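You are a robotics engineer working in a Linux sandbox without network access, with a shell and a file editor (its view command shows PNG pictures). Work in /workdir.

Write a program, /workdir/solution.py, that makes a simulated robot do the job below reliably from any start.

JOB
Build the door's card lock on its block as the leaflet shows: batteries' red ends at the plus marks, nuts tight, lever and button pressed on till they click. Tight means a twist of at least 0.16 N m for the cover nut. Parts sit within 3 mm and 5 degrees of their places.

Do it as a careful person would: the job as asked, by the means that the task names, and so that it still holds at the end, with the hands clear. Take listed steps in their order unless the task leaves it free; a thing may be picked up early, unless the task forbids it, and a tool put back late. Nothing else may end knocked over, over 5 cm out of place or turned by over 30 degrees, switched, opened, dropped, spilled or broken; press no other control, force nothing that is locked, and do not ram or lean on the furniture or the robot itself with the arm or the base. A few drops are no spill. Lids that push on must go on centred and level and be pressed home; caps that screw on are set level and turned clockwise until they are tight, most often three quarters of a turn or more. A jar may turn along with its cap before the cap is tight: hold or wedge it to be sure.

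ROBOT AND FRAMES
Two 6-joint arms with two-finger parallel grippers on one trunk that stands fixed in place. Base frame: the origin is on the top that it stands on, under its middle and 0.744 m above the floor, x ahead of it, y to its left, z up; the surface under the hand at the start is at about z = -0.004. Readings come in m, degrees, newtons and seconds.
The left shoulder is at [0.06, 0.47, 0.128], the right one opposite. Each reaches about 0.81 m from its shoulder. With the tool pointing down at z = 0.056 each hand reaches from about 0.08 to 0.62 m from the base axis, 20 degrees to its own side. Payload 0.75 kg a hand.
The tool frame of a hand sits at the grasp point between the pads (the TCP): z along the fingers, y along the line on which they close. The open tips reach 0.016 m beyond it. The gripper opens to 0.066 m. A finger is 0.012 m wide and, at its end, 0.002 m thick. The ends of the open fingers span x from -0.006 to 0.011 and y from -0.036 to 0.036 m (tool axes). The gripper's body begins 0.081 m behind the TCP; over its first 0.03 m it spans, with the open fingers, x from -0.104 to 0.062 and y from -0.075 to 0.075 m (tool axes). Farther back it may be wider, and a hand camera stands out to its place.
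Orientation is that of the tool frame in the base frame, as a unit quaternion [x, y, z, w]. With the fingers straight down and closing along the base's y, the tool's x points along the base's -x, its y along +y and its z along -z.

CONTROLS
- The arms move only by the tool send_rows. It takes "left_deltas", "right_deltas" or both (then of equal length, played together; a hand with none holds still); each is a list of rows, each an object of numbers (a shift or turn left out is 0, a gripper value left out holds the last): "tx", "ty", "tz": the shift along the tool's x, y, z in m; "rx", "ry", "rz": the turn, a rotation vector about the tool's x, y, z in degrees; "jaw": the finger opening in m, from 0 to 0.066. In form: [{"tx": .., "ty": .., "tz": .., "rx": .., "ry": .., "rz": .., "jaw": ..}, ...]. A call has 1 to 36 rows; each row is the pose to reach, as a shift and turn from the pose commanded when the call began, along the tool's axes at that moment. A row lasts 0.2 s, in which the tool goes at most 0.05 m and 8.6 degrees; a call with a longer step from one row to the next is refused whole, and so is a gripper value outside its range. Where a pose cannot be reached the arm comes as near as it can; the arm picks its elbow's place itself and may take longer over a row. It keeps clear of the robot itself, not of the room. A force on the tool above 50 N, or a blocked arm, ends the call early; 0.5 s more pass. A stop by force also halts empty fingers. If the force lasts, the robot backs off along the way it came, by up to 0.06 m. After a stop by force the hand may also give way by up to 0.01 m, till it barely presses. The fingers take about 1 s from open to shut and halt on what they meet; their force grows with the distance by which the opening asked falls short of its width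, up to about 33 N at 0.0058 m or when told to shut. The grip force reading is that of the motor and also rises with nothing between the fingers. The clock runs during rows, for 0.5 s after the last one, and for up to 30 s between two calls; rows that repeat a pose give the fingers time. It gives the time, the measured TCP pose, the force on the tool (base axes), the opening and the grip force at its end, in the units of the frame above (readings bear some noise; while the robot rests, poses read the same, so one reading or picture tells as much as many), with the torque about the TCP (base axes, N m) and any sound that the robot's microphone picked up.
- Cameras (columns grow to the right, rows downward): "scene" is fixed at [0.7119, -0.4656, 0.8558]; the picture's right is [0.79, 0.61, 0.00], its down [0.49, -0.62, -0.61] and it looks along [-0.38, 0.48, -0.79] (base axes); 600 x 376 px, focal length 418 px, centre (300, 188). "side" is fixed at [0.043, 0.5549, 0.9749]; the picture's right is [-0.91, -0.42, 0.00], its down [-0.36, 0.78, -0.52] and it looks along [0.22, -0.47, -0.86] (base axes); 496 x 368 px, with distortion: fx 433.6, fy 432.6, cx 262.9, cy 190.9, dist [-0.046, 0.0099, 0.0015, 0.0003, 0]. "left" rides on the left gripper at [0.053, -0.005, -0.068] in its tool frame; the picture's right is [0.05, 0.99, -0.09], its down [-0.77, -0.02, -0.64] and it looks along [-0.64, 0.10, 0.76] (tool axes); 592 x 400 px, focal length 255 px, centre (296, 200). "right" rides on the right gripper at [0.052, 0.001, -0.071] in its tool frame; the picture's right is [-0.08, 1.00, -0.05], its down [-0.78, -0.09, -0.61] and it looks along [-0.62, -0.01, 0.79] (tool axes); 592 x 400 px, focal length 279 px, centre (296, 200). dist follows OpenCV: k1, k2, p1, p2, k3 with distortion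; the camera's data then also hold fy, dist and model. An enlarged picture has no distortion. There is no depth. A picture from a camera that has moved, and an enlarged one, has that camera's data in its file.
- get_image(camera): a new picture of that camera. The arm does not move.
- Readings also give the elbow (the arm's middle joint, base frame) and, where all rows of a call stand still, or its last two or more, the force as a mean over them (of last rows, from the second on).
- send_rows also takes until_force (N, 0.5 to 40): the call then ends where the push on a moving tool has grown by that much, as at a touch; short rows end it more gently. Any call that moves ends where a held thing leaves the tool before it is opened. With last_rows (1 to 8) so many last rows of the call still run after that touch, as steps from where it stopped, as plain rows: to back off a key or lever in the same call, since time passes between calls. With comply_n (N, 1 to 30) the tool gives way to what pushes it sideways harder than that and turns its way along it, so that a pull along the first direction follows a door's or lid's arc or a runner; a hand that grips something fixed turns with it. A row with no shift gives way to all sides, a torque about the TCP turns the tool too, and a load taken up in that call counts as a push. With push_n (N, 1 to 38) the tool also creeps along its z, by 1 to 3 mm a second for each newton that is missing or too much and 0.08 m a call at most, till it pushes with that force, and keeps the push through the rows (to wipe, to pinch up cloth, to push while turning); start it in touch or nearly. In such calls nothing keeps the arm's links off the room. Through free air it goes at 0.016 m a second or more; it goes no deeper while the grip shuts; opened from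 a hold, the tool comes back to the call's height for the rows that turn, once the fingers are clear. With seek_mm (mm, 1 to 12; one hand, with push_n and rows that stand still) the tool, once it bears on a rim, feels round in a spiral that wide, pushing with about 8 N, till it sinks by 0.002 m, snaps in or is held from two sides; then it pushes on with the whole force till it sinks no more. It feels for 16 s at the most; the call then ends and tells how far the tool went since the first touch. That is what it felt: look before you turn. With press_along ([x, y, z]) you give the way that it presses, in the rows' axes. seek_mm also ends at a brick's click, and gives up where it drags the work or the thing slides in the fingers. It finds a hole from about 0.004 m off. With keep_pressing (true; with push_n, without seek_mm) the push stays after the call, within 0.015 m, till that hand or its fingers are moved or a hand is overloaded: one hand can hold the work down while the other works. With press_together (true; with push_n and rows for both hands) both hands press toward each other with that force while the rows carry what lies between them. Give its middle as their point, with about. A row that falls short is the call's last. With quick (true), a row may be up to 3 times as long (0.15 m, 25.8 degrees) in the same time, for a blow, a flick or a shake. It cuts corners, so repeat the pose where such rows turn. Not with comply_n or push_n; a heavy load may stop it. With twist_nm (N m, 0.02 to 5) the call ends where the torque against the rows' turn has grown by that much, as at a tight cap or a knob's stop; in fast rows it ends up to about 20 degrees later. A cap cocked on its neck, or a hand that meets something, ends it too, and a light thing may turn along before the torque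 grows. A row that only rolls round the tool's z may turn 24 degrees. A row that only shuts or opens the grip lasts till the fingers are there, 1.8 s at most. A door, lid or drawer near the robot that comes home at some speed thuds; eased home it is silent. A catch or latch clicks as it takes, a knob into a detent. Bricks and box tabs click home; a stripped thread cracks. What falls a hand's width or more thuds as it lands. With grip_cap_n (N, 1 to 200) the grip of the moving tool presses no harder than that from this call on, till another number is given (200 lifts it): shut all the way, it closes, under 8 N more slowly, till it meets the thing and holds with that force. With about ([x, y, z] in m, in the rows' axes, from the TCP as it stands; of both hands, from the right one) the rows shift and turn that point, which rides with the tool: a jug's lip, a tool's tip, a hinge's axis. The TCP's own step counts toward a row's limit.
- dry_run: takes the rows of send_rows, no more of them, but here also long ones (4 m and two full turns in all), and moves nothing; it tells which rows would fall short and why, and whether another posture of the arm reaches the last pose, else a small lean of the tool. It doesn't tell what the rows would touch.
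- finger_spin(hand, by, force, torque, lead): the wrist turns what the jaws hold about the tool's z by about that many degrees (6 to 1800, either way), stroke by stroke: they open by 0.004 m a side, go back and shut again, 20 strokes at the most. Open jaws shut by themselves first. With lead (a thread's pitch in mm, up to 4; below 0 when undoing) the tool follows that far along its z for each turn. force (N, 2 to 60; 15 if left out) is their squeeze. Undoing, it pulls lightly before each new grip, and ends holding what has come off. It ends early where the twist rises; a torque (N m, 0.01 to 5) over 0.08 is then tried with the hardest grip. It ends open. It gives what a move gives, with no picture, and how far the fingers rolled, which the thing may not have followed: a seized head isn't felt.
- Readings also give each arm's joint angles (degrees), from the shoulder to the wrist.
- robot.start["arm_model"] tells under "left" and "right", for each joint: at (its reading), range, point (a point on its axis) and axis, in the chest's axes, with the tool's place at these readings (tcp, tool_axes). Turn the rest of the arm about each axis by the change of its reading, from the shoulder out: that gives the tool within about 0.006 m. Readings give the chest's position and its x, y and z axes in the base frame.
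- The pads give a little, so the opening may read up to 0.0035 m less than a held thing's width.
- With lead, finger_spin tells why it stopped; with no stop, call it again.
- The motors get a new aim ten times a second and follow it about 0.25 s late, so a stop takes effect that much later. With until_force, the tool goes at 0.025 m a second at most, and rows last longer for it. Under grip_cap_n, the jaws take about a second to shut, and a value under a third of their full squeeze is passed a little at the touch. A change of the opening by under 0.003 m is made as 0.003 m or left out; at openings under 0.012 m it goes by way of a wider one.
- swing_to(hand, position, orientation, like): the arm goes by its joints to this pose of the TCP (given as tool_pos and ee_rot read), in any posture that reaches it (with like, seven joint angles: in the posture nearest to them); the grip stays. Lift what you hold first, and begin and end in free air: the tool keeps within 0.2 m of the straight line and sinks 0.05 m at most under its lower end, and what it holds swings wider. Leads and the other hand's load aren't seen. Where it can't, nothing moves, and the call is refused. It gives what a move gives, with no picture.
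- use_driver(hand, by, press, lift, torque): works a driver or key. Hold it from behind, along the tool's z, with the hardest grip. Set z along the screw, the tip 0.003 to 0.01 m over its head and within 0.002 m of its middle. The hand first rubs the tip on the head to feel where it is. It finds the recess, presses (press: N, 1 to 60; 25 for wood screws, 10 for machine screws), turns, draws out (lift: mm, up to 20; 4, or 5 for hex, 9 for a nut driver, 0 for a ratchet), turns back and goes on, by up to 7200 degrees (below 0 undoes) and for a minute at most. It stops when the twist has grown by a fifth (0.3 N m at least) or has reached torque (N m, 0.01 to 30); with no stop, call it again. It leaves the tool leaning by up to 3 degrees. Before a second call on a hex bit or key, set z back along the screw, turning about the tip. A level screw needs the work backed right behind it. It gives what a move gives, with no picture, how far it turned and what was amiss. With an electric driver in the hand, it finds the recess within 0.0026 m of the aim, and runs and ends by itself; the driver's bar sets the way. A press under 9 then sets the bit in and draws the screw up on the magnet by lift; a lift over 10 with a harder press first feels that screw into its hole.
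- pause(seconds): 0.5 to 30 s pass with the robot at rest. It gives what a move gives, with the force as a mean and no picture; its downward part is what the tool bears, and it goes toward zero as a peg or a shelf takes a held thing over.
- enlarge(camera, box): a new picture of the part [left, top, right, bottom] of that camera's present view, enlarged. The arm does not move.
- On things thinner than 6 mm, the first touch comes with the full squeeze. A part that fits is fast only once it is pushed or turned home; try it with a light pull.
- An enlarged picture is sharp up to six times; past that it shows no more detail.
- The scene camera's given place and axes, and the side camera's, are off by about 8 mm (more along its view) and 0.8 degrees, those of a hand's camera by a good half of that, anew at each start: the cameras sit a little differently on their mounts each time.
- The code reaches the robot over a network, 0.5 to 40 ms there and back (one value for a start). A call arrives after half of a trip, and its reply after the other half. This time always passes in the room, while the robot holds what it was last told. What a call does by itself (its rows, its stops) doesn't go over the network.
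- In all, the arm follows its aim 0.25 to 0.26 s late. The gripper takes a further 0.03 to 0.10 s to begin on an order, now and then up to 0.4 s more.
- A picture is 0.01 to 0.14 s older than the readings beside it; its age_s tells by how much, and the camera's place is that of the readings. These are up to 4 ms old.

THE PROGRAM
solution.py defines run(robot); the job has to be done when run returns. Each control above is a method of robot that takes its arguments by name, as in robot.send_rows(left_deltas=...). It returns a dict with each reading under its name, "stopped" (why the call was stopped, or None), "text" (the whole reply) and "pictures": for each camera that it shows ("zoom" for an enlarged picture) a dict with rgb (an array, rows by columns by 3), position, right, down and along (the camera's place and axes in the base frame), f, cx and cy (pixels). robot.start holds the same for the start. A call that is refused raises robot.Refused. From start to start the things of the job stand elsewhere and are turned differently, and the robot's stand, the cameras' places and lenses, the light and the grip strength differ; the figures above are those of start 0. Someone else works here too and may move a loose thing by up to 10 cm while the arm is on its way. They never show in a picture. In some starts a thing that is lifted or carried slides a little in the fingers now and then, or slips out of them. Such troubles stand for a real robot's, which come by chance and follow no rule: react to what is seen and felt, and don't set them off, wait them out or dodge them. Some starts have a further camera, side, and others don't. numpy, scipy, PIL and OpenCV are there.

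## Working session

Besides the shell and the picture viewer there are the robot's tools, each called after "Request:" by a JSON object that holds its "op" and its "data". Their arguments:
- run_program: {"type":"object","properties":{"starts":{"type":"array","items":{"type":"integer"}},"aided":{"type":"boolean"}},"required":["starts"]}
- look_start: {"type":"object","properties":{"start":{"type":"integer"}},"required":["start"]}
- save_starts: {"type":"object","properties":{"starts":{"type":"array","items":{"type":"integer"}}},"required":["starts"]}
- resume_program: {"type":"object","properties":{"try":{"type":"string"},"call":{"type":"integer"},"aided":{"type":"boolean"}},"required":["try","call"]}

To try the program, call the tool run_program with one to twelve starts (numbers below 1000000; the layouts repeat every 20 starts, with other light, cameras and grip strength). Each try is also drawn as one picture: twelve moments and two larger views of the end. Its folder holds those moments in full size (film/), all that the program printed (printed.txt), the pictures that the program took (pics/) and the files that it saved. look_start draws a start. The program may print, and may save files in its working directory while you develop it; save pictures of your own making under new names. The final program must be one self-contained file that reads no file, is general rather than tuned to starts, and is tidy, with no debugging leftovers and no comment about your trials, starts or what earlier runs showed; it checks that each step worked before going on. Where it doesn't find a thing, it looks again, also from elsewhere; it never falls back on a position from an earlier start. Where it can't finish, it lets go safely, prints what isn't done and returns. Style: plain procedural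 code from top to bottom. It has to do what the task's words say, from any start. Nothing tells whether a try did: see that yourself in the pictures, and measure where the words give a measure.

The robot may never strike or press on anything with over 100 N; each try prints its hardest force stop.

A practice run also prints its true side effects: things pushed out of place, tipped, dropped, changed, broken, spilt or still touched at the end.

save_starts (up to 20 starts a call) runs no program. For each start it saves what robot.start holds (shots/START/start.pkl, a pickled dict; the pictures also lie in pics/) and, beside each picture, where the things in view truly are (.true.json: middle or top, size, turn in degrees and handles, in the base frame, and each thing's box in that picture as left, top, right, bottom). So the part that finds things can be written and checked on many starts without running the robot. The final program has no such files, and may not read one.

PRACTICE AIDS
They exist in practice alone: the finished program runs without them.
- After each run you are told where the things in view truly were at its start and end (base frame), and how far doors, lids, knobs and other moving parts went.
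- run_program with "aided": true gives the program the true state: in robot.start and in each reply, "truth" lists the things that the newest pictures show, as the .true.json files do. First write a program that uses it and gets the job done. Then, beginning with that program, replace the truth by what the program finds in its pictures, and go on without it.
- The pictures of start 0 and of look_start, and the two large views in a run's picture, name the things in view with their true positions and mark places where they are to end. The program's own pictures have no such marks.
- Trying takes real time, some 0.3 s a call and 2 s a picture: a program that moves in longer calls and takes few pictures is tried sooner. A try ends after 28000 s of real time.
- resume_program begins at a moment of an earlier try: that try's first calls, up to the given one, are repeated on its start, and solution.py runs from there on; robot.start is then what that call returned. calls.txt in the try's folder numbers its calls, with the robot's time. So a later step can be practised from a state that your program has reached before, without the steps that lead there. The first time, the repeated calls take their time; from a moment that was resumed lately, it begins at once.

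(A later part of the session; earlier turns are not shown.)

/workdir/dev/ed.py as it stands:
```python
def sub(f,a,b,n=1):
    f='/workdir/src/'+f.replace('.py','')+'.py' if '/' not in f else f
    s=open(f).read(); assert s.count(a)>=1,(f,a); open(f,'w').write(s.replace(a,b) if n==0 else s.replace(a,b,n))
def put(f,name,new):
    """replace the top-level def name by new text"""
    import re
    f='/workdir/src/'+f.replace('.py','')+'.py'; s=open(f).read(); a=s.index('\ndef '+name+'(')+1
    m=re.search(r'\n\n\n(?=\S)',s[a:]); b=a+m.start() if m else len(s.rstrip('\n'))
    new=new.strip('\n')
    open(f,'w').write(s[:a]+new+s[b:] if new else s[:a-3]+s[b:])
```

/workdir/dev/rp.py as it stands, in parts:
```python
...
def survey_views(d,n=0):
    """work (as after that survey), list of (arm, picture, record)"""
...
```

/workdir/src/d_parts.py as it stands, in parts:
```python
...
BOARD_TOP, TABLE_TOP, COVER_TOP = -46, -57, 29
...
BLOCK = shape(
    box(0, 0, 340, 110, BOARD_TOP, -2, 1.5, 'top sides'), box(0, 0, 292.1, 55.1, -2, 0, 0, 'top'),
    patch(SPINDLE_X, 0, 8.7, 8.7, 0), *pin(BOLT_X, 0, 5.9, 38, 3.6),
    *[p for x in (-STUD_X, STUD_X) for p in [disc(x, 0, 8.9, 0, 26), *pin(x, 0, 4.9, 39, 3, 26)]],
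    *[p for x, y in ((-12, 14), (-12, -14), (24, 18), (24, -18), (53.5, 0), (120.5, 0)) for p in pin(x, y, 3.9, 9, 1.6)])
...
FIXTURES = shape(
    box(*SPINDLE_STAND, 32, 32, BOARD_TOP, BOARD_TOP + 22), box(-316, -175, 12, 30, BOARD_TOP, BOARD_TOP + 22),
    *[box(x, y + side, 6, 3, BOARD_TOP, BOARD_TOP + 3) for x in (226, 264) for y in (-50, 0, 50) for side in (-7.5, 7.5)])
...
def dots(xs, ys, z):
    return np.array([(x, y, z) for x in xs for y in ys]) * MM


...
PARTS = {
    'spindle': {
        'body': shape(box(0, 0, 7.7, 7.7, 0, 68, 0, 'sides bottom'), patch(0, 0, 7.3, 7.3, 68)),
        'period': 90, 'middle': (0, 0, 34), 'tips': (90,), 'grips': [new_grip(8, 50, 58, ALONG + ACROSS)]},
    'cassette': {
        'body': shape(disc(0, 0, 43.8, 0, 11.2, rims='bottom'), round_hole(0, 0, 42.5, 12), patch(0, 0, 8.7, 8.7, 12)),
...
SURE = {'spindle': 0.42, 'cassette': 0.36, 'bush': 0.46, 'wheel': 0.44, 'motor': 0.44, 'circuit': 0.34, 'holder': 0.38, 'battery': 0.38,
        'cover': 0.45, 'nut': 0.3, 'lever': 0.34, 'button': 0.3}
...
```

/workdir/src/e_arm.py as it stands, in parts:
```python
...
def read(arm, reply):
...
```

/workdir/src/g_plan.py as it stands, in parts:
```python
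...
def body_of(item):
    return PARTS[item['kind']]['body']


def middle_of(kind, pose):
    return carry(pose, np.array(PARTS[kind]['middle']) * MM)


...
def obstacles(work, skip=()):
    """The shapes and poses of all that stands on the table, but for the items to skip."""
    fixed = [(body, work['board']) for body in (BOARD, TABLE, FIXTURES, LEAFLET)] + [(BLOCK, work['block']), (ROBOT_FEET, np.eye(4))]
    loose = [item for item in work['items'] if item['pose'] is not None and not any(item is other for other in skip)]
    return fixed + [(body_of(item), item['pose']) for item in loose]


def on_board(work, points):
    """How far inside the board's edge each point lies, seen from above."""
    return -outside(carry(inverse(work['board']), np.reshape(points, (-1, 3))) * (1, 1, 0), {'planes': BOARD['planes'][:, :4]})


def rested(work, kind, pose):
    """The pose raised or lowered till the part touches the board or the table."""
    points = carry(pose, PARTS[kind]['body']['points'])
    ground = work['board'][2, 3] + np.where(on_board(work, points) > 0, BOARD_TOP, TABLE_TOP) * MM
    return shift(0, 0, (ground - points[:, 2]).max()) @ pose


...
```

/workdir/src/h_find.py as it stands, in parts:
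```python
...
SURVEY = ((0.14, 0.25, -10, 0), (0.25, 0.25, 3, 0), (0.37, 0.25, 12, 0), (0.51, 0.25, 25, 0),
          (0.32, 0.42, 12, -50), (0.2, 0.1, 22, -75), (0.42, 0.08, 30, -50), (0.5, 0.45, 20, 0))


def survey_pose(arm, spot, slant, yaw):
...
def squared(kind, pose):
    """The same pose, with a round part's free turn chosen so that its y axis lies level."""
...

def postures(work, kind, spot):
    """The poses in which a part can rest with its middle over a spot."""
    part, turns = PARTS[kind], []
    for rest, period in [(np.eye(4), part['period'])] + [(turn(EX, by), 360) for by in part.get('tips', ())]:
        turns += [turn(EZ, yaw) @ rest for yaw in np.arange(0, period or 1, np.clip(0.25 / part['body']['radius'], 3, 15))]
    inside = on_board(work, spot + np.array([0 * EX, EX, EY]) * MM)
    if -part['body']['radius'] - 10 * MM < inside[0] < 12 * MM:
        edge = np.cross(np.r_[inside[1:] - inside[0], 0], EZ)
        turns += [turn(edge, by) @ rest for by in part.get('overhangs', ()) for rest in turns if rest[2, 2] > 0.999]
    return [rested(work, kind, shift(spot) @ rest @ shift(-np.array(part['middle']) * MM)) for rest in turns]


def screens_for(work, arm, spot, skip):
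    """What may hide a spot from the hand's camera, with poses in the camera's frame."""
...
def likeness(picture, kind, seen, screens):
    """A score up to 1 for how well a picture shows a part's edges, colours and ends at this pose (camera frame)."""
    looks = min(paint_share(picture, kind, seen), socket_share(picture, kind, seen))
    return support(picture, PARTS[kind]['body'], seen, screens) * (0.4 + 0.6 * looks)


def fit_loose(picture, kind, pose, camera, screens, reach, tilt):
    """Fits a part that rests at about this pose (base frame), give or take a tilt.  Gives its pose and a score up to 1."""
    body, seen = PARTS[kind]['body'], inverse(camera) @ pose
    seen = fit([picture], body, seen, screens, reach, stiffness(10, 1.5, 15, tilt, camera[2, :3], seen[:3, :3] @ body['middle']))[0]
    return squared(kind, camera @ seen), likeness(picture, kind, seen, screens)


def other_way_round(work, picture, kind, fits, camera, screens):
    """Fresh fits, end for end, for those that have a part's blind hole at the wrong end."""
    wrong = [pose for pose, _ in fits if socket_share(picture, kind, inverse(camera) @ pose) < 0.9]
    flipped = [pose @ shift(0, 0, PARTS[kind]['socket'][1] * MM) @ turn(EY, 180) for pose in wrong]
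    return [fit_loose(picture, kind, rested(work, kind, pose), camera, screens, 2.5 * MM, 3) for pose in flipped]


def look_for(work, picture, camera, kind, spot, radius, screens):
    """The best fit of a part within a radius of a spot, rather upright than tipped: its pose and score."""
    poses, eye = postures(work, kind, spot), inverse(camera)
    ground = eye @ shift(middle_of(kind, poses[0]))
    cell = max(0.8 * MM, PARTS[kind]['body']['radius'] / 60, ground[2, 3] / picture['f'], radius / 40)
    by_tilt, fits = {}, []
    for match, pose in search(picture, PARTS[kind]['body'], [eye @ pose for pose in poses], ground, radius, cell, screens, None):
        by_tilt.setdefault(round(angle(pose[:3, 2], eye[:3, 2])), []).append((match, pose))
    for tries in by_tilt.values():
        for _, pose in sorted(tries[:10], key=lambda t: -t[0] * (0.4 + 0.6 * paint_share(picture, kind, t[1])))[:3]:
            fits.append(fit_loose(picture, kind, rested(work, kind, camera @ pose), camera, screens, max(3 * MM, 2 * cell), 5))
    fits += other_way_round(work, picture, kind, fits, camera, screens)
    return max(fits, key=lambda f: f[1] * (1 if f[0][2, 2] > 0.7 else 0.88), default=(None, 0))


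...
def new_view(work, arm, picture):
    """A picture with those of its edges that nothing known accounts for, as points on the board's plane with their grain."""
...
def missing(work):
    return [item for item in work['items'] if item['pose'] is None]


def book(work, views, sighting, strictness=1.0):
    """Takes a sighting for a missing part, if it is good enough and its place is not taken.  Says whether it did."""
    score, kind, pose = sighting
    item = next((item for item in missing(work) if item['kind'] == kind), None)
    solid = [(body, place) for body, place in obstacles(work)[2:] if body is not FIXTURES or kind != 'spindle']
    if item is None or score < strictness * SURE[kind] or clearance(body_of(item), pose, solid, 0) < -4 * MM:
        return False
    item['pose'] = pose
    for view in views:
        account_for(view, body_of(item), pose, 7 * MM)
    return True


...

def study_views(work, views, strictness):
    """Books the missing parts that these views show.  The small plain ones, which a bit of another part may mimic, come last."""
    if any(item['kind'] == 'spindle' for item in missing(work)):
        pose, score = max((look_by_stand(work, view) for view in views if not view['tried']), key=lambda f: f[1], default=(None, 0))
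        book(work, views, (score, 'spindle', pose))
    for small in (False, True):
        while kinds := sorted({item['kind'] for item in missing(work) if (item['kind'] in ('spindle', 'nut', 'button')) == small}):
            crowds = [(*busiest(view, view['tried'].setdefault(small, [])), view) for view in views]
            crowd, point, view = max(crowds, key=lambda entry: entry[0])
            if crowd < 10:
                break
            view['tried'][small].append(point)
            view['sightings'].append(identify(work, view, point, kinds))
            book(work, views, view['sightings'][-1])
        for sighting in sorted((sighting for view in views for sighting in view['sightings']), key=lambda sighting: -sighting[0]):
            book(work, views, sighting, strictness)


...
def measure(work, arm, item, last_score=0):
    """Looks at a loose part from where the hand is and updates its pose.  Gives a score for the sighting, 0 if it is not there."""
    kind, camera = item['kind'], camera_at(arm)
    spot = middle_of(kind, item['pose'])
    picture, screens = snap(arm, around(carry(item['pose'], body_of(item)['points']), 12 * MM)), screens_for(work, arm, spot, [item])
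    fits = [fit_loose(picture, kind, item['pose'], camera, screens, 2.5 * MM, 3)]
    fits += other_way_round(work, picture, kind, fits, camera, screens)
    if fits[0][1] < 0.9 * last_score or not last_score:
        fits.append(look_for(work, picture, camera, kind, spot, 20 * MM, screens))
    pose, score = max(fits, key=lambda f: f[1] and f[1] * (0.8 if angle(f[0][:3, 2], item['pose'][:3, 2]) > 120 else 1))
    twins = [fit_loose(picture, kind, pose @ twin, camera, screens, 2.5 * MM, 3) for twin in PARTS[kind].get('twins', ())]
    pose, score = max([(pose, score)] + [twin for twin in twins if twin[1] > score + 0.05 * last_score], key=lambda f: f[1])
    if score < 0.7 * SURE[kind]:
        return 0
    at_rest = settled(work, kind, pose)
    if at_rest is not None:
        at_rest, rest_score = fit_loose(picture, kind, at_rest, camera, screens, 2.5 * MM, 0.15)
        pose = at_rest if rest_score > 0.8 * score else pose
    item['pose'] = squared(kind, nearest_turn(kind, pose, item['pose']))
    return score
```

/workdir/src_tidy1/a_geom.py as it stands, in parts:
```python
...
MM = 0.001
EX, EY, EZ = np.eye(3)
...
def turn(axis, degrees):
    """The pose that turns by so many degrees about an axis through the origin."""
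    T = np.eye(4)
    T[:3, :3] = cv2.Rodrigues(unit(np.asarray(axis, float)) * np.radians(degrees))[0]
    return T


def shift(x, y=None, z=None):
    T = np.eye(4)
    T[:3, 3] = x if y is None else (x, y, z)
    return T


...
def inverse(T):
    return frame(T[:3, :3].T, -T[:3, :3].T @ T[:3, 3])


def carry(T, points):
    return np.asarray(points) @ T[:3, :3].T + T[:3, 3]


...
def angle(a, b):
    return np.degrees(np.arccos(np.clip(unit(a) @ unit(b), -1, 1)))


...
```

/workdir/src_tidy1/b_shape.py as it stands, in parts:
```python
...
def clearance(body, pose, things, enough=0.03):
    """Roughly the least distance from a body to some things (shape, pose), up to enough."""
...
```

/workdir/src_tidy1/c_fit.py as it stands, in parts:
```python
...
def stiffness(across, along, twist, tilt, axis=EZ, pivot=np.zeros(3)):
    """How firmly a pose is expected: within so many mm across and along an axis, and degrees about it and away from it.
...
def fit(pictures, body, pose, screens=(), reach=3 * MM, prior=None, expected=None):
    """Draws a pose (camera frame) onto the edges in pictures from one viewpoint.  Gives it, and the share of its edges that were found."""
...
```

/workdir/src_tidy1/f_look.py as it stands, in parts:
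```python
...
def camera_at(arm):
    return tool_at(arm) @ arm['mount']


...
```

View /workdir/v/a.png

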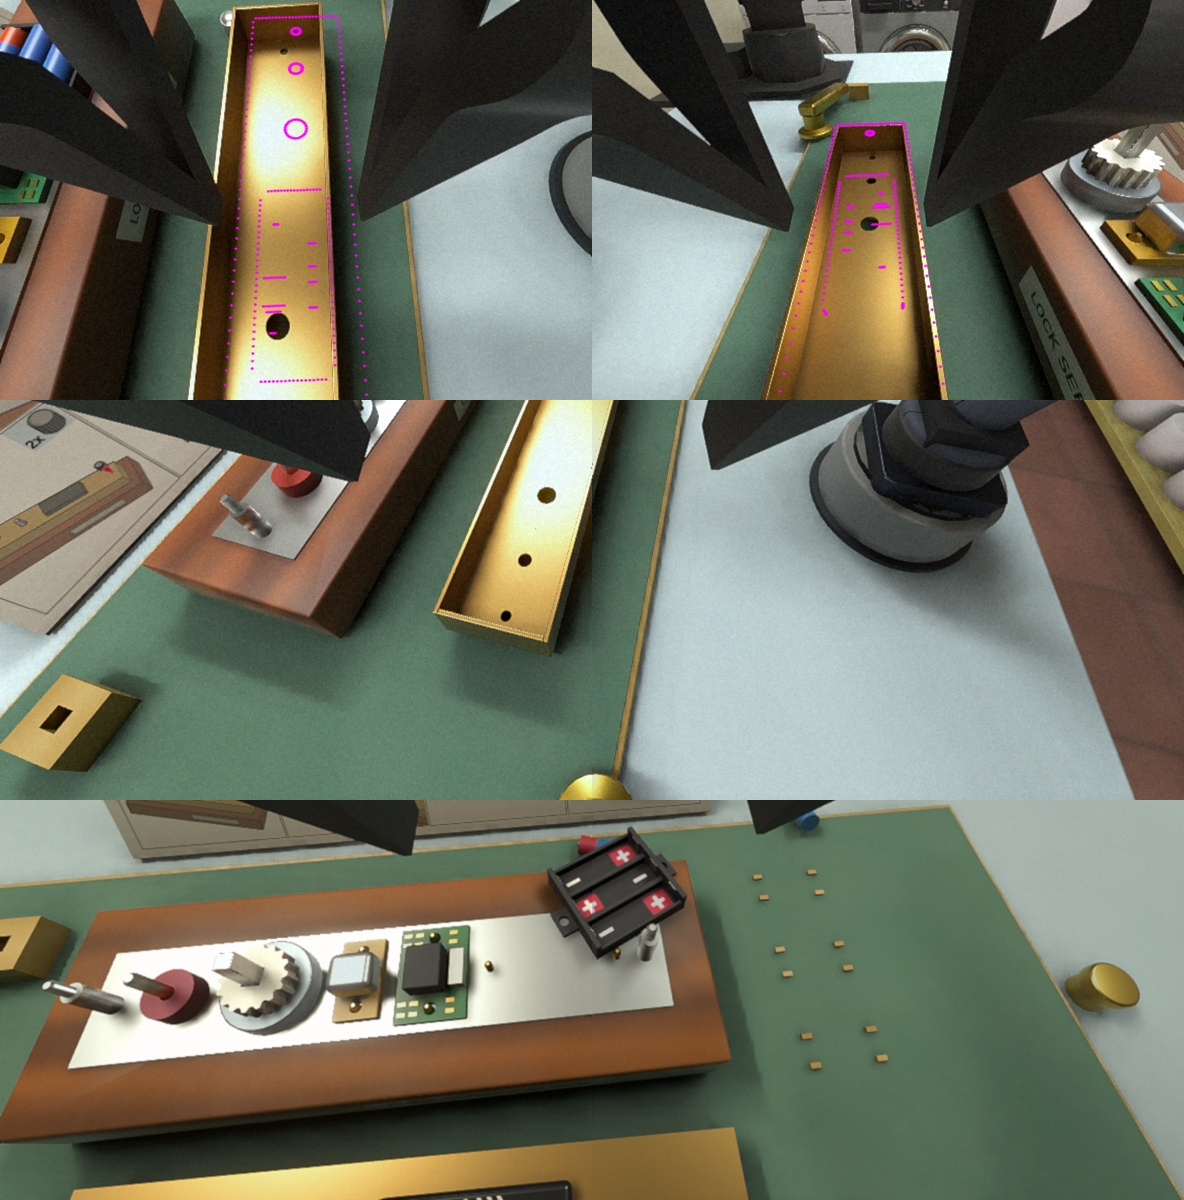

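```bash
cd /workdir && cat > /tmp/e1.py <<'EOF'
exec(open('/workdir/dev/ed.py').read())
put('h_find','postures','''
def aloft(work, spot):
    """Whether a spot is as high as the block's top, and so higher than the middle of any part on the board."""
    return spot is not None and spot[2] > work['block'][2, 3] - 5 * MM


def postures(work, kind, spot, leans=()):
    """The poses in which a part can rest with its middle over a spot or, aloft, at that spot, where it may also lean by so much."""
    part, turns = PARTS[kind], []
    rests = [(np.eye(4), part['period'])] + [(turn(EX, by), 360) for by in part.get('tips', ())]
    for rest, period in rests + [(turn(axis, by) @ rest, 360) for rest, _ in rests for axis in (EX, EY) for by in leans]:
        turns += [turn(EZ, yaw) @ rest for yaw in np.arange(0, period or 1, np.clip(0.25 / part['body']['radius'], 3, 15))]
    inside = on_board(work, spot + np.array([0 * EX, EX, EY]) * MM)
    if -part['body']['radius'] - 10 * MM < inside[0] < 12 * MM:
        edge = np.cross(np.r_[inside[1:] - inside[0], 0], EZ)
        turns += [turn(edge, by) @ rest for by in part.get('overhangs', ()) for rest in turns if rest[2, 2] > 0.999]
    poses = [shift(spot) @ rest @ shift(-np.array(part['middle']) * MM) for rest in turns]
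    return poses if aloft(work, spot) else [rested(work, kind, pose) for pose in poses]
''')
put('h_find','fit_loose','''
def fit_loose(picture, kind, pose, camera, screens, reach, tilt):
    """Fits a part that rests at about this pose (base frame), give or take a tilt.  Gives its pose and a score up to 1."""
    body, seen = PARTS[kind]['body'], inverse(camera) @ pose
    prior = stiffness(10, max(1.5, tilt - 5), 15, tilt, camera[2, :3], seen[:3, :3] @ body['middle'])
    seen = fit([picture], body, seen, screens, reach, prior)[0]
    return squared(kind, camera @ seen), likeness(picture, kind, seen, screens)
''')
sub('h_find',"""    flipped = [pose @ shift(0, 0, PARTS[kind]['socket'][1] * MM) @ turn(EY, 180) for pose in wrong]
    return [fit_loose(picture, kind, rested(work, kind, pose), camera, screens, 2.5 * MM, 3) for pose in flipped]
""","""    flipped = [pose @ shift(0, 0, PARTS[kind]['socket'][1] * MM) @ turn(EY, 180) for pose in wrong]
    flipped = [pose if aloft(work, middle_of(kind, pose)) else rested(work, kind, pose) for pose in flipped]
    return [fit_loose(picture, kind, pose, camera, screens, 2.5 * MM, 3) for pose in flipped]
""")
sub('h_find',"def look_for(work, picture, camera, kind, spot, radius, screens):","def look_for(work, picture, camera, kind, spot, radius, screens, leans=()):")
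sub('h_find',"poses, eye = postures(work, kind, spot), inverse(camera)","poses, eye = postures(work, kind, spot, leans), inverse(camera)")
sub('h_find',"""            fits.append(fit_loose(picture, kind, rested(work, kind, camera @ pose), camera, screens, max(3 * MM, 2 * cell), 5))
""","""            pose, tilt = (camera @ pose, 15) if aloft(work, spot) else (rested(work, kind, camera @ pose), 5)
            fits.append(fit_loose(picture, kind, pose, camera, screens, max(3 * MM, 2 * cell), tilt))
""")
sub('h_find',"""def study_views(""",'''def look_on_lock(work, view, kind):
    """The likeliest sightings of a part that may have fallen onto the lock."""
    covered = any(item['step'] and item['kind'] == 'cover' for item in work['items'])
    along, height = np.linspace(-150, 150, 8), PARTS[kind]['middle'][2] if kind != 'spindle' else 4
    spots = np.vstack([dots(along, (0,), height + (COVER_TOP if covered else 6)), dots(along, (-40, 40), height)])

    def look(spot, radius, leans=()):
        screens = screens_for(work, view['arm'], spot, ())
        return look_for(work, view['picture'], camera_at(view['arm']), kind, spot, radius, screens, leans)

    fits = sorted((look(spot, 24 * MM) for spot in carry(work['block'], spots)), key=lambda f: -f[1])[:4]
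    fits += [look(middle_of(kind, pose), 10 * MM, LEANS) for pose, score in fits if score and aloft(work, middle_of(kind, pose))]
    return [(score, kind, pose) for pose, score in fits if score]


def study_views(''')
sub('h_find',"""    for small in (False, True):
""","""    for item, view in itertools.product(missing(work), views):
        if aloft(work, item['last seen']) and not view['tried']:
            view['sightings'] += look_on_lock(work, view, item['kind'])
    for small in (False, True):
""")
sub('h_find',"""    solid = [(body, place) for body, place in obstacles(work)[2:] if body is not FIXTURES or kind != 'spindle']
    if item is None or score < strictness * SURE[kind] or clearance(body_of(item), pose, solid, 0) < -4 * MM:
        return False
""","""    if item is None or score < strictness * SURE[kind]:
        return False
    pins = (BLOCK, PARTS['spindle']['body']) if aloft(work, middle_of(kind, pose)) else (FIXTURES,) if kind == 'spindle' else ()
    solid = [(body, place) for body, place in obstacles(work)[2:] if not any(body is other for other in pins)]
    if clearance(body_of(item), pose, solid, 0) < -4 * MM:
        return False
""")
sub('h_find',"fits.append(look_for(work, picture, camera, kind, spot, 20 * MM, screens))","fits.append(look_for(work, picture, camera, kind, spot, 20 * MM, screens, LEANS if aloft(work, spot) else ()))")
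sub('h_find',"""(0.5, 0.45, 20, 0))
""","""(0.5, 0.45, 20, 0))
LEANS = (-40, -20, 20, 40)
""")
EOF
python3 /tmp/e1.py; cat > /tmp/t1.py <<'EOF'
exec(open('/workdir/dev/rp.py').read())
d='runs/055_start178'
work,V=survey_views(d,1)
print([ (i['kind'],i['last seen']) for i in missing(work)])
for arm,pic,rec in V[:12]:
    v=new_view(work,arm,pic); t=time.process_time(); S=look_on_lock(work,v,'holder')
    print(rec['file'],'cpu %.1f'%(time.process_time()-t),[(round(s,2),(carry(inverse(work['block']),middle_of(k,p))*1000).round().tolist(),round(angle(p[:3,2],EZ))) for s,k,p in sorted(S,key=lambda s:-s[0])[:4]])
EOF
python3 /tmp/t1.py
```

```text
[('holder', array([ 0.42, -0.15,  0.14]))]
v0311_pan.jpg cpu 16.1 [(np.float64(0.58), [123.0, 35.0, 7.0], 5), (np.float64(0.58), [123.0, 35.0, 7.0], 5), (np.float64(0.58), [123.0, 35.0, 7.0], 5), (np.float64(0.31), [123.0, 33.0, 9.0], 5)]
v0314_pan.jpg cpu 15.3 [(np.float64(0.53), [124.0, 34.0, 7.0], 5), (np.float64(0.53), [124.0, 34.0, 7.0], 5), (np.float64(0.53), [124.0, 34.0, 7.0], 5), (np.float64(0.53), [124.0, 34.0, 7.0], 5)]
v0317_pan.jpg cpu 15.0 [(np.float64(0.32), [124.0, 35.0, 8.0], 5), (np.float64(0.32), [124.0, 35.0, 8.0], 5), (np.float64(0.32), [124.0, 35.0, 8.0], 5), (np.float64(0.32), [124.0, 35.0, 8.0], 5)]
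v0320_pan.jpg cpu 14.4 [(np.float64(0.55), [123.0, 35.0, 8.0], 5), (np.float64(0.54), [123.0, 35.0, 8.0], 5), (np.float64(0.54), [123.0, 35.0, 8.0], 5), (np.float64(0.28), [131.0, 19.0, 9.0], 5)]
v0323_pan.jpg cpu 10.5 [(np.float64(0.03), [146.0, -62.0, 8.0], 6), (np.float64(0.02), [148.0, -62.0, 7.0], 5), (np.float64(0.02), [-95.0, -63.0, 8.0], 40), (np.float64(0.02), [-9.0, -58.0, 10.0], 41)]
v0326_pan.jpg cpu 13.5 [(np.float64(0.44), [126.0, 34.0, 6.0], 5), (np.float64(0.44), [126.0, 34.0, 6.0], 5), (np.float64(0.44), [126.0, 34.0, 6.0], 5), (np.float64(0.44), [126.0, 34.0, 6.0], 5)]
v0329_pan.jpg cpu 2.7 []
v0332_pan.jpg cpu 2.1 []
v0335_pan.jpg cpu 10.7 [(np.float64(0.37), [125.0, 37.0, 10.0], 5), (np.float64(0.37), [124.0, 37.0, 9.0], 4), (np.float64(0.37), [123.0, 37.0, 8.0], 4), (np.float64(0.37), [124.0, 37.0, 9.0], 4)]
v0339_pan.jpg cpu 13.5 [(np.float64(0.18), [-128.0, -6.0, 14.0], 4), (np.float64(0.17), [-136.0, -4.0, 15.0], 44), (np.float64(0.15), [-127.0, -3.0, 9.0], 3), (np.float64(0.13), [-120.0, -5.0, 10.0], 1)]
v0342_pan.jpg cpu 11.3 [(np.float64(0.12), [-122.0, -27.0, 5.0], 2), (np.float64(0.11), [-142.0, 14.0, 7.0], 5), (np.float64(0.11), [-142.0, -13.0, 9.0], 4), (np.float64(0.1), [-143.0, -14.0, 11.0], 4)]
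v0345_pan.jpg cpu 13.4 [(np.float64(0.11), [-69.0, -6.0, 18.0], 10), (np.float64(0.11), [-23.0, -5.0, 8.0], 23), (np.float64(0.1), [-30.0, -5.0, 10.0], 2), (np.float64(0.1), [-72.0, -6.0, 20.0], 11)]
```

```bash
cd /workdir && ls && wc -l src/*.py && diff -rq src src_tidy1; cat src/h_find.py
```

```text
data
dev
log.txt
mc
pics
runs
shots
solution.py
src
src_ctx10
src_ctx11
src_ctx12
src_ctx13
src_ctx4
src_ctx6
src_ctx8
src_ctx9
src_tidy1
start0
v
    80 src/a_geom.py
   186 src/b_shape.py
   201 src/c_fit.py
   207 src/d_parts.py
   260 src/e_arm.py
    83 src/f_look.py
   284 src/g_plan.py
   352 src/h_find.py
   500 src/i_work.py
    82 src/j_start.py
  2235 total
Files src/h_find.py and src_tidy1/h_find.py differ

# ---------------------------------------------------------------- finding the loose parts

SURVEY = ((0.14, 0.25, -10, 0), (0.25, 0.25, 3, 0), (0.37, 0.25, 12, 0), (0.51, 0.25, 25, 0),
          (0.32, 0.42, 12, -50), (0.2, 0.1, 22, -75), (0.42, 0.08, 30, -50), (0.5, 0.45, 20, 0))
LEANS = (-40, -20, 20, 40)


def survey_pose(arm, spot, slant, yaw):
    """The tool's pose that has a spot in the middle of the camera's free half, looking along a heading at a slant from straight down."""
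    facing = turn(EZ, yaw) @ turn(EY, -slant - 19) @ frame(np.column_stack([EY, EX, -EZ]), (0, 0, 0))
    return shift(spot) @ facing @ shift(0, 0.107, -0.312) @ inverse(arm['mount'])


def squared(kind, pose):
    """The same pose, with a round part's free turn chosen so that its y axis lies level."""
    if kind == 'battery':
        side = unit(np.cross(EZ, pose[:3, 0]))
        upright = np.column_stack([pose[:3, 0], side, np.cross(pose[:3, 0], side)])
        return frame(upright, middle_of(kind, pose)) @ shift(-np.array(PARTS[kind]['middle']) * MM)
    if PARTS[kind]['period'] == 0 and abs(pose[2, 2]) < 0.98:
        return pose @ turn(EZ, wrap(heading(pose[2, :2]), 180))
    return pose


def nearest_turn(kind, pose, like):
    """Of the poses that look the same as this one, that which is nearest to another."""
    period, apart = PARTS[kind]['period'], heading((inverse(pose) @ like)[:2, 0])
    return pose @ turn(EZ, period * round(apart / period) if period else apart)


def aloft(work, spot):
    """Whether a spot is as high as the block's top, and so higher than the middle of any part on the board."""
    return spot is not None and spot[2] > work['block'][2, 3] - 5 * MM


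def postures(work, kind, spot, leans=()):
    """The poses in which a part can rest with its middle over a spot or, aloft, at that spot, where it may also lean by so much."""
    part, turns = PARTS[kind], []
    rests = [(np.eye(4), part['period'])] + [(turn(EX, by), 360) for by in part.get('tips', ())]
    for rest, period in rests + [(turn(axis, by) @ rest, 360) for rest, _ in rests for axis in (EX, EY) for by in leans]:
        turns += [turn(EZ, yaw) @ rest for yaw in np.arange(0, period or 1, np.clip(0.25 / part['body']['radius'], 3, 15))]
    inside = on_board(work, spot + np.array([0 * EX, EX, EY]) * MM)
    if -part['body']['radius'] - 10 * MM < inside[0] < 12 * MM:
        edge = np.cross(np.r_[inside[1:] - inside[0], 0], EZ)
        turns += [turn(edge, by) @ rest for by in part.get('overhangs', ()) for rest in turns if rest[2, 2] > 0.999]
    poses = [shift(spot) @ rest @ shift(-np.array(part['middle']) * MM) for rest in turns]
    return poses if aloft(work, spot) else [rested(work, kind, pose) for pose in poses]


def screens_for(work, arm, spot, skip):
    """What may hide a spot from the hand's camera, with poses in the camera's frame."""
    camera = camera_at(arm)
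    sight = np.linspace(spot, camera[:3, 3], 12)
    near = [(body, pose) for body, pose in obstacles(work, skip)
            if body is not BOARD and body is not TABLE and outside(carry(inverse(pose), sight), body).min() < 0.07]
    return [finger_screen(arm)] + [(body, inverse(camera) @ pose, 0.0) for body, pose in near]


def settled(work, kind, pose):
    """The pose in which a part comes to rest from about this one, or None if it would fall far over."""
    points, middle = carry(pose, PARTS[kind]['body']['points']), middle_of(kind, pose)
    ground = np.full(len(points), work['board'][2, 3] + TABLE_TOP * MM)
    for body, place in ((BOARD, work['board']), (BLOCK, work['block']), (FIXTURES, work['board']))[:2 if kind == 'spindle' else 3]:
        for planes in body['planes']:
            top = place[2, 3] + planes[planes[:, 2].argmax(), 3]
            over = outside(carry(inverse(place), points), {'planes': planes[None, planes[:, 2] == 0]}) < 0
            ground = np.where(over & (points[:, 2] > top - 6 * MM), np.maximum(ground, top), ground)
    levers = np.c_[np.ones(len(points)), points[:, :2] - middle[:2]]
    lowest = linprog([1, 0, 0], -levers / MM, (points[:, 2] - ground) / MM, bounds=[(-0.01, 0.01), (-0.2, 0.2), (-0.2, 0.2)])
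    if not lowest.success or np.abs(lowest.x[1:]).max() > 0.199:
        return None
    up, slope_x, slope_y = lowest.x
    return shift(middle + up * EZ) @ lean(EZ, np.array([-slope_x, -slope_y, 1])) @ shift(-middle) @ pose


def hue_at(picture, pixels):
    """The names of the hues at some pixels; 'glare' where the picture is burnt out."""
    hues, tones = (sample(picture[key], pixels[None])[0] for key in ('hues', 'tones'))
    nearest = np.linalg.norm(hues[:, None] - np.array(list(HUES.values())), axis=2).argmin(1)
    return np.where(tones.min(1) > 0.6 * picture['tones'][::8, ::8].max(), 'glare', np.array(list(HUES))[nearest])


def paint_share(picture, kind, seen):
    """How well a part at this pose (camera frame) has its colours, from 0 to 1."""
    names = [(hue_at(picture, project(picture, carry(seen, points))), hue) for hue, points in PAINT[kind]]
    return np.mean([min(1.5 * np.mean(found == hue) + 0.9 * np.mean(found == 'glare'), 1) for found, hue in names])


def socket_share(picture, kind, seen):
    """How well the end that faces the camera bears out which way round a part with a blind hole is, from 0 to 1."""
    facing = seen[:3, 2] @ unit(seen[:3, 3])
    if 'socket' not in PARTS[kind] or abs(facing) < 0.25:
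        return 1.0
    size, height = PARTS[kind]['socket']
    circle = ring(0, 0, size, 0 if facing > 0 else height)[:, :3]
    inner, outer = sample(picture['tones'], project(picture, carry(seen, [circle * (by, by, 1) for by in (0.55, 1.6)]))).sum(2)
    hole = np.clip((np.mean(inner < 0.6 * outer) - 0.6) / 0.25, 0, 1)
    return hole if facing > 0 else 1 - hole


def likeness(picture, kind, seen, screens):
    """A score up to 1 for how well a picture shows a part's edges, colours and ends at this pose (camera frame)."""
    looks = min(paint_share(picture, kind, seen), socket_share(picture, kind, seen))
    return support(picture, PARTS[kind]['body'], seen, screens) * (0.4 + 0.6 * looks)


def fit_loose(picture, kind, pose, camera, screens, reach, tilt):
    """Fits a part that rests at about this pose (base frame), give or take a tilt.  Gives its pose and a score up to 1."""
    body, seen = PARTS[kind]['body'], inverse(camera) @ pose
    prior = stiffness(10, max(1.5, tilt - 5), 15, tilt, camera[2, :3], seen[:3, :3] @ body['middle'])
    seen = fit([picture], body, seen, screens, reach, prior)[0]
    return squared(kind, camera @ seen), likeness(picture, kind, seen, screens)


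def other_way_round(work, picture, kind, fits, camera, screens):
    """Fresh fits, end for end, for those that have a part's blind hole at the wrong end."""
    wrong = [pose for pose, _ in fits if socket_share(picture, kind, inverse(camera) @ pose) < 0.9]
    flipped = [pose @ shift(0, 0, PARTS[kind]['socket'][1] * MM) @ turn(EY, 180) for pose in wrong]
    flipped = [pose if aloft(work, middle_of(kind, pose)) else rested(work, kind, pose) for pose in flipped]
    return [fit_loose(picture, kind, pose, camera, screens, 2.5 * MM, 3) for pose in flipped]


def look_for(work, picture, camera, kind, spot, radius, screens, leans=()):
    """The best fit of a part within a radius of a spot, rather upright than tipped: its pose and score."""
    poses, eye = postures(work, kind, spot, leans), inverse(camera)
    ground = eye @ shift(middle_of(kind, poses[0]))
    cell = max(0.8 * MM, PARTS[kind]['body']['radius'] / 60, ground[2, 3] / picture['f'], radius / 40)
    by_tilt, fits = {}, []
    for match, pose in search(picture, PARTS[kind]['body'], [eye @ pose for pose in poses], ground, radius, cell, screens, None):
        by_tilt.setdefault(round(angle(pose[:3, 2], eye[:3, 2])), []).append((match, pose))
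    for tries in by_tilt.values():
        for _, pose in sorted(tries[:10], key=lambda t: -t[0] * (0.4 + 0.6 * paint_share(picture, kind, t[1])))[:3]:
            pose, tilt = (camera @ pose, 15) if aloft(work, spot) else (rested(work, kind, camera @ pose), 5)
            fits.append(fit_loose(picture, kind, pose, camera, screens, max(3 * MM, 2 * cell), tilt))
    fits += other_way_round(work, picture, kind, fits, camera, screens)
    return max(fits, key=lambda f: f[1] * (1 if f[0][2, 2] > 0.7 else 0.88), default=(None, 0))


def at_height(eye, points, height):
    """Where the sight lines to some points pass a height."""
    return eye + (points - eye) * (height - eye[2]) / (points[..., 2:] - eye[2])


def behind(eye, points, body, pose, margin):
    return hidden(carry(inverse(pose), points), carry(inverse(pose), eye), body, margin)


def new_view(work, arm, picture):
    """A picture with those of its edges that nothing known accounts for, as points on the board's plane with their grain."""
    camera, field = camera_at(arm), grain(picture['tones'], np.ones((1, 1)))
    rows, columns = 2 * np.array(np.nonzero(np.linalg.norm(field[::2, ::2], axis=2) > 0.4))
    sights = np.c_[(np.c_[columns, rows] - picture['centre']) / picture['f'], np.ones(len(rows))]
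    eye, fingers = camera[:3, 3], (finger_screen(arm)[0], tool_at(arm))
    points = at_height(eye, carry(camera, sights), work['board'][2, 3] + BOARD_TOP * MM)
    stray = (np.abs(points[:, :2] - (0.36, 0)) < (0.33, 0.6)).all(1)
    stray &= (on_board(work, points) > 7 * MM) | ~behind(eye, points, BOARD, work['board'], 4 * MM)
    cramped = (np.abs(rows / len(field) - 0.5) > 0.42) | (np.abs(sights[:, 0]) > 0.85) | behind(eye, points, *fingers, 7 * MM)
    view = {'picture': picture, 'arm': dict(arm), 'eye': eye, 'points': points, 'stray': stray, 'sightings': [], 'tried': {},
            'grain': field[rows, columns] @ (1, 1j), 'worth': np.where(cramped, 0.25, 1)}
    for body, pose in [fingers] + obstacles(work)[2:]:
        account_for(view, body, pose, (12 if body is ROBOT_FEET else 2 if body is fingers[0] else 5) * MM)
    return view


def account_for(view, body, pose, margin):
    stray = view['stray']
    stray[stray] = ~behind(view['eye'], view['points'][stray], body, pose, margin)


def busiest(view, tried):
    """The untried point round which stray edges crowd the most in more than one direction, and how much they do."""
    points, grains, worth = (view[key][view['stray']] for key in ('points', 'grain', 'worth'))
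    if len(points) < 8:
        return 0, None
    near = cKDTree(points[::4]).sparse_distance_matrix(cKDTree(points), 14 * MM, output_type='coo_matrix').astype(bool).tocsr()
    crowd = (near @ np.abs(grains) - np.abs(near @ grains)) * worth[::4]
    for point in tried:
        crowd *= np.linalg.norm(points[::4] - point, axis=1) > 22 * MM
    return crowd.max(), points[::4][crowd.argmax()]


def identify(work, view, point, kinds):
    """Which of these kinds of part is seen towards a point on the board's plane: its score, kind and pose."""
    picture, camera, best = view['picture'], camera_at(view['arm']), (0, None, None)
    points, grains = view['points'][view['stray']], view['grain'][view['stray']]
    near = np.linalg.norm(points - point, axis=1) < 24 * MM
    hues = hue_at(picture, project(picture, carry(inverse(camera), point + dots(range(-30, 31, 3), range(-30, 31, 3), 0))))
    screens = screens_for(work, view['arm'], point, ())
    for kind in kinds:
        body, hue = PARTS[kind]['body'], PAINT[kind][0][0]
        if (hues == hue).sum() >= 2 or hue == 'plain':
            spot = at_height(view['eye'], point, point[2] + PARTS[kind]['middle'][2] * MM)
            pose, score = look_for(work, picture, camera, kind, spot, body['radius'], screens)
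            if score > 0.1 and np.linalg.norm((middle_of(kind, pose) - spot)[:2]) > 5 * MM:
                again = look_for(work, picture, camera, kind, middle_of(kind, pose), 10 * MM, screens)
                pose, score = max((pose, score), again, key=lambda f: f[1])
            if score > best[0]:
                own = behind(view['eye'], points, body, pose, 4 * MM)
                crowd = np.abs(grains[own]).sum() - abs(grains[own].sum())
                best = max(best, (score * min(own[near].mean() / 0.8, 1) * min(crowd / 30, 1), kind, pose), key=lambda b: b[0])
    return best


def missing(work):
    return [item for item in work['items'] if item['pose'] is None]


def book(work, views, sighting, strictness=1.0):
    """Takes a sighting for a missing part, if it is good enough and its place is not taken.  Says whether it did."""
    score, kind, pose = sighting
    item = next((item for item in missing(work) if item['kind'] == kind), None)
    if item is None or score < strictness * SURE[kind]:
        return False
    pins = (BLOCK, PARTS['spindle']['body']) if aloft(work, middle_of(kind, pose)) else (FIXTURES,) if kind == 'spindle' else ()
    solid = [(body, place) for body, place in obstacles(work)[2:] if not any(body is other for other in pins)]
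    if clearance(body_of(item), pose, solid, 0) < -4 * MM:
        return False
    item['pose'] = pose
    for view in views:
        account_for(view, body_of(item), pose, 7 * MM)
    return True


def look_by_stand(work, view):
    """The best fit of the spindle in its stand or beside it: its pose and score."""
    spots = carry(work['board'], dots((0, -21, 21), (0, -21, 21), 0) + np.r_[SPINDLE_STAND, 0] * MM)
    camera, screens = camera_at(view['arm']), screens_for(work, view['arm'], spots[0], ())
    fits = [look_for(work, view['picture'], camera, 'spindle', spot, (12 if beside else 4) * MM, screens)
            for beside, spot in enumerate(spots)]
    return max(fits, key=lambda f: f[1])


def look_on_lock(work, view, kind):
    """The likeliest sightings of a part that may have fallen onto the lock."""
    covered = any(item['step'] and item['kind'] == 'cover' for item in work['items'])
    along, height = np.linspace(-150, 150, 8), PARTS[kind]['middle'][2] if kind != 'spindle' else 4
    spots = np.vstack([dots(along, (0,), height + (COVER_TOP if covered else 6)), dots(along, (-40, 40), height)])

    def look(spot, radius, leans=()):
        screens = screens_for(work, view['arm'], spot, ())
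        return look_for(work, view['picture'], camera_at(view['arm']), kind, spot, radius, screens, leans)

    fits = sorted((look(spot, 24 * MM) for spot in carry(work['block'], spots)), key=lambda f: -f[1])[:4]
    fits += [look(middle_of(kind, pose), 10 * MM, LEANS) for pose, score in fits if score and aloft(work, middle_of(kind, pose))]
    return [(score, kind, pose) for pose, score in fits if score]


def study_views(work, views, strictness):
    """Books the missing parts that these views show.  The small plain ones, which a bit of another part may mimic, come last."""
    if any(item['kind'] == 'spindle' for item in missing(work)):
        pose, score = max((look_by_stand(work, view) for view in views if not view['tried']), key=lambda f: f[1], default=(None, 0))
        book(work, views, (score, 'spindle', pose))
    for item, view in itertools.product(missing(work), views):
        if aloft(work, item['last seen']) and not view['tried']:
            view['sightings'] += look_on_lock(work, view, item['kind'])
    for small in (False, True):
        while kinds := sorted({item['kind'] for item in missing(work) if (item['kind'] in ('spindle', 'nut', 'button')) == small}):
            crowds = [(*busiest(view, view['tried'].setdefault(small, [])), view) for view in views]
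            crowd, point, view = max(crowds, key=lambda entry: entry[0])
            if crowd < 10:
                break
            view['tried'][small].append(point)
            view['sightings'].append(identify(work, view, point, kinds))
            book(work, views, view['sightings'][-1])
        for sighting in sorted((sighting for view in views for sighting in view['sightings']), key=lambda sighting: -sighting[0]):
            book(work, views, sighting, strictness)


def reachable_view(arm, spot):
    """A survey pose for a spot that this arm reaches, or None."""
    poses = (survey_pose(arm, spot, slant, yaw * arm['side']) for yaw in (0, -45, -90, 45) for slant in (5, 15, -8, 28))
    return next((pose for pose in poses if joint_room(joints_for(arm, pose)) > 5), None)


def find_parts(work, last_seen=None):
    """Looks over the table till no part is missing, beginning where one was last seen."""
    stops = [(arm, np.array([x, y * arm['side'], 0]), slant, yaw * arm['side'])
             for some in (SURVEY[:4], SURVEY[4:]) for arm in work['arms'].values() for x, y, slant, yaw in some]
    if last_seen is not None:
        stops.sort(key=lambda stop: np.linalg.norm(stop[1] - last_seen) + (stop[1][1] * last_seen[1] < 0))
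    stops = [(arm, survey_pose(arm, *rest)) for arm, *rest in stops]
    if last_seen is not None:
        stops.insert(0, (stops[0][0], reachable_view(stops[0][0], last_seen * (1, 1, 0))))
    views = []
    for count, (arm, pose) in enumerate(stops, 1):
        if pose is None or joint_room(joints_for(arm, pose)) < 0:
            continue
        take_turn(work, arm)
        arm['jaw'] = OPEN
        travel(work, arm, pose)
        views.append(new_view(work, arm, panorama(arm)))
        if last_seen is not None or count >= 8:
            study_views(work, views, 0.7 if count > 2 else 0.85)
        if not missing(work):
            return
    for item in missing(work):
        look_among_others(work, item)
    study_views(work, views, 0.5)


def look_among_others(work, item):
    """Looks closely at each loose part of a like size, since a missing one may have been taken for it, and books what is truly there."""
    for other in work['items']:
        alike = other['kind'] != item['kind'] and 0.7 < body_of(other)['radius'] / body_of(item)['radius'] < 1.4
        if other['pose'] is None or other['step'] or not alike:
            continue
        arm, spot = work['arms']['left' if other['pose'][1, 3] > 0 else 'right'], middle_of(other['kind'], other['pose'])
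        with contextlib.suppress(Trouble):
            look_from_elsewhere(work, arm, spot)
            score, pose = measure(work, arm, other), other['pose']
            other['pose'], item['pose'] = None, postures(work, item['kind'], spot)[0]
            if measure(work, arm, item) > score:
                return lose(other, pose)
            other['pose'], item['pose'] = pose, None


def look_from_elsewhere(work, arm, spot):
    """Moves the hand to where it sees a spot from near by, and from another side than now."""
    things, eye, options = obstacles(work), camera_at(arm)[:3, 3], []
    for pose in (view_pose(arm, spot, yaw, tilt, 0, 0.18) for yaw in range(0, 360, 30) for tilt in (-30, -15, 0)):
        if angle((pose @ arm['mount'])[:3, 3] - spot, eye - spot) > 15:
            effort = strain(arm, pose, 0) + np.abs(joints_for(arm, pose) - arm['q']).max() / 60
            options.append((effort, functools.partial(squeeze, arm, lifted(pose, -12 * MM), OPEN, things), pose))
    pose = cheapest(options)[1]
    if pose is None:
        raise Trouble('there is no place to look from')
    take_turn(work, arm)
    arm['jaw'] = OPEN
    travel(work, arm, pose)


def measure(work, arm, item, last_score=0):
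    """Looks at a loose part from where the hand is and updates its pose.  Gives a score for the sighting, 0 if it is not there."""
    kind, camera = item['kind'], camera_at(arm)
    spot = middle_of(kind, item['pose'])
    picture, screens = snap(arm, around(carry(item['pose'], body_of(item)['points']), 12 * MM)), screens_for(work, arm, spot, [item])
    fits = [fit_loose(picture, kind, item['pose'], camera, screens, 2.5 * MM, 3)]
    fits += other_way_round(work, picture, kind, fits, camera, screens)
    if fits[0][1] < 0.9 * last_score or not last_score:
        fits.append(look_for(work, picture, camera, kind, spot, 20 * MM, screens, LEANS if aloft(work, spot) else ()))
    pose, score = max(fits, key=lambda f: f[1] and f[1] * (0.8 if angle(f[0][:3, 2], item['pose'][:3, 2]) > 120 else 1))
    twins = [fit_loose(picture, kind, pose @ twin, camera, screens, 2.5 * MM, 3) for twin in PARTS[kind].get('twins', ())]
    pose, score = max([(pose, score)] + [twin for twin in twins if twin[1] > score + 0.05 * last_score], key=lambda f: f[1])
    if score < 0.7 * SURE[kind]:
        return 0
    at_rest = settled(work, kind, pose)
    if at_rest is not None:
        at_rest, rest_score = fit_loose(picture, kind, at_rest, camera, screens, 2.5 * MM, 0.15)
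        pose = at_rest if rest_score > 0.8 * score else pose
    item['pose'] = squared(kind, nearest_turn(kind, pose, item['pose']))
    return score
```

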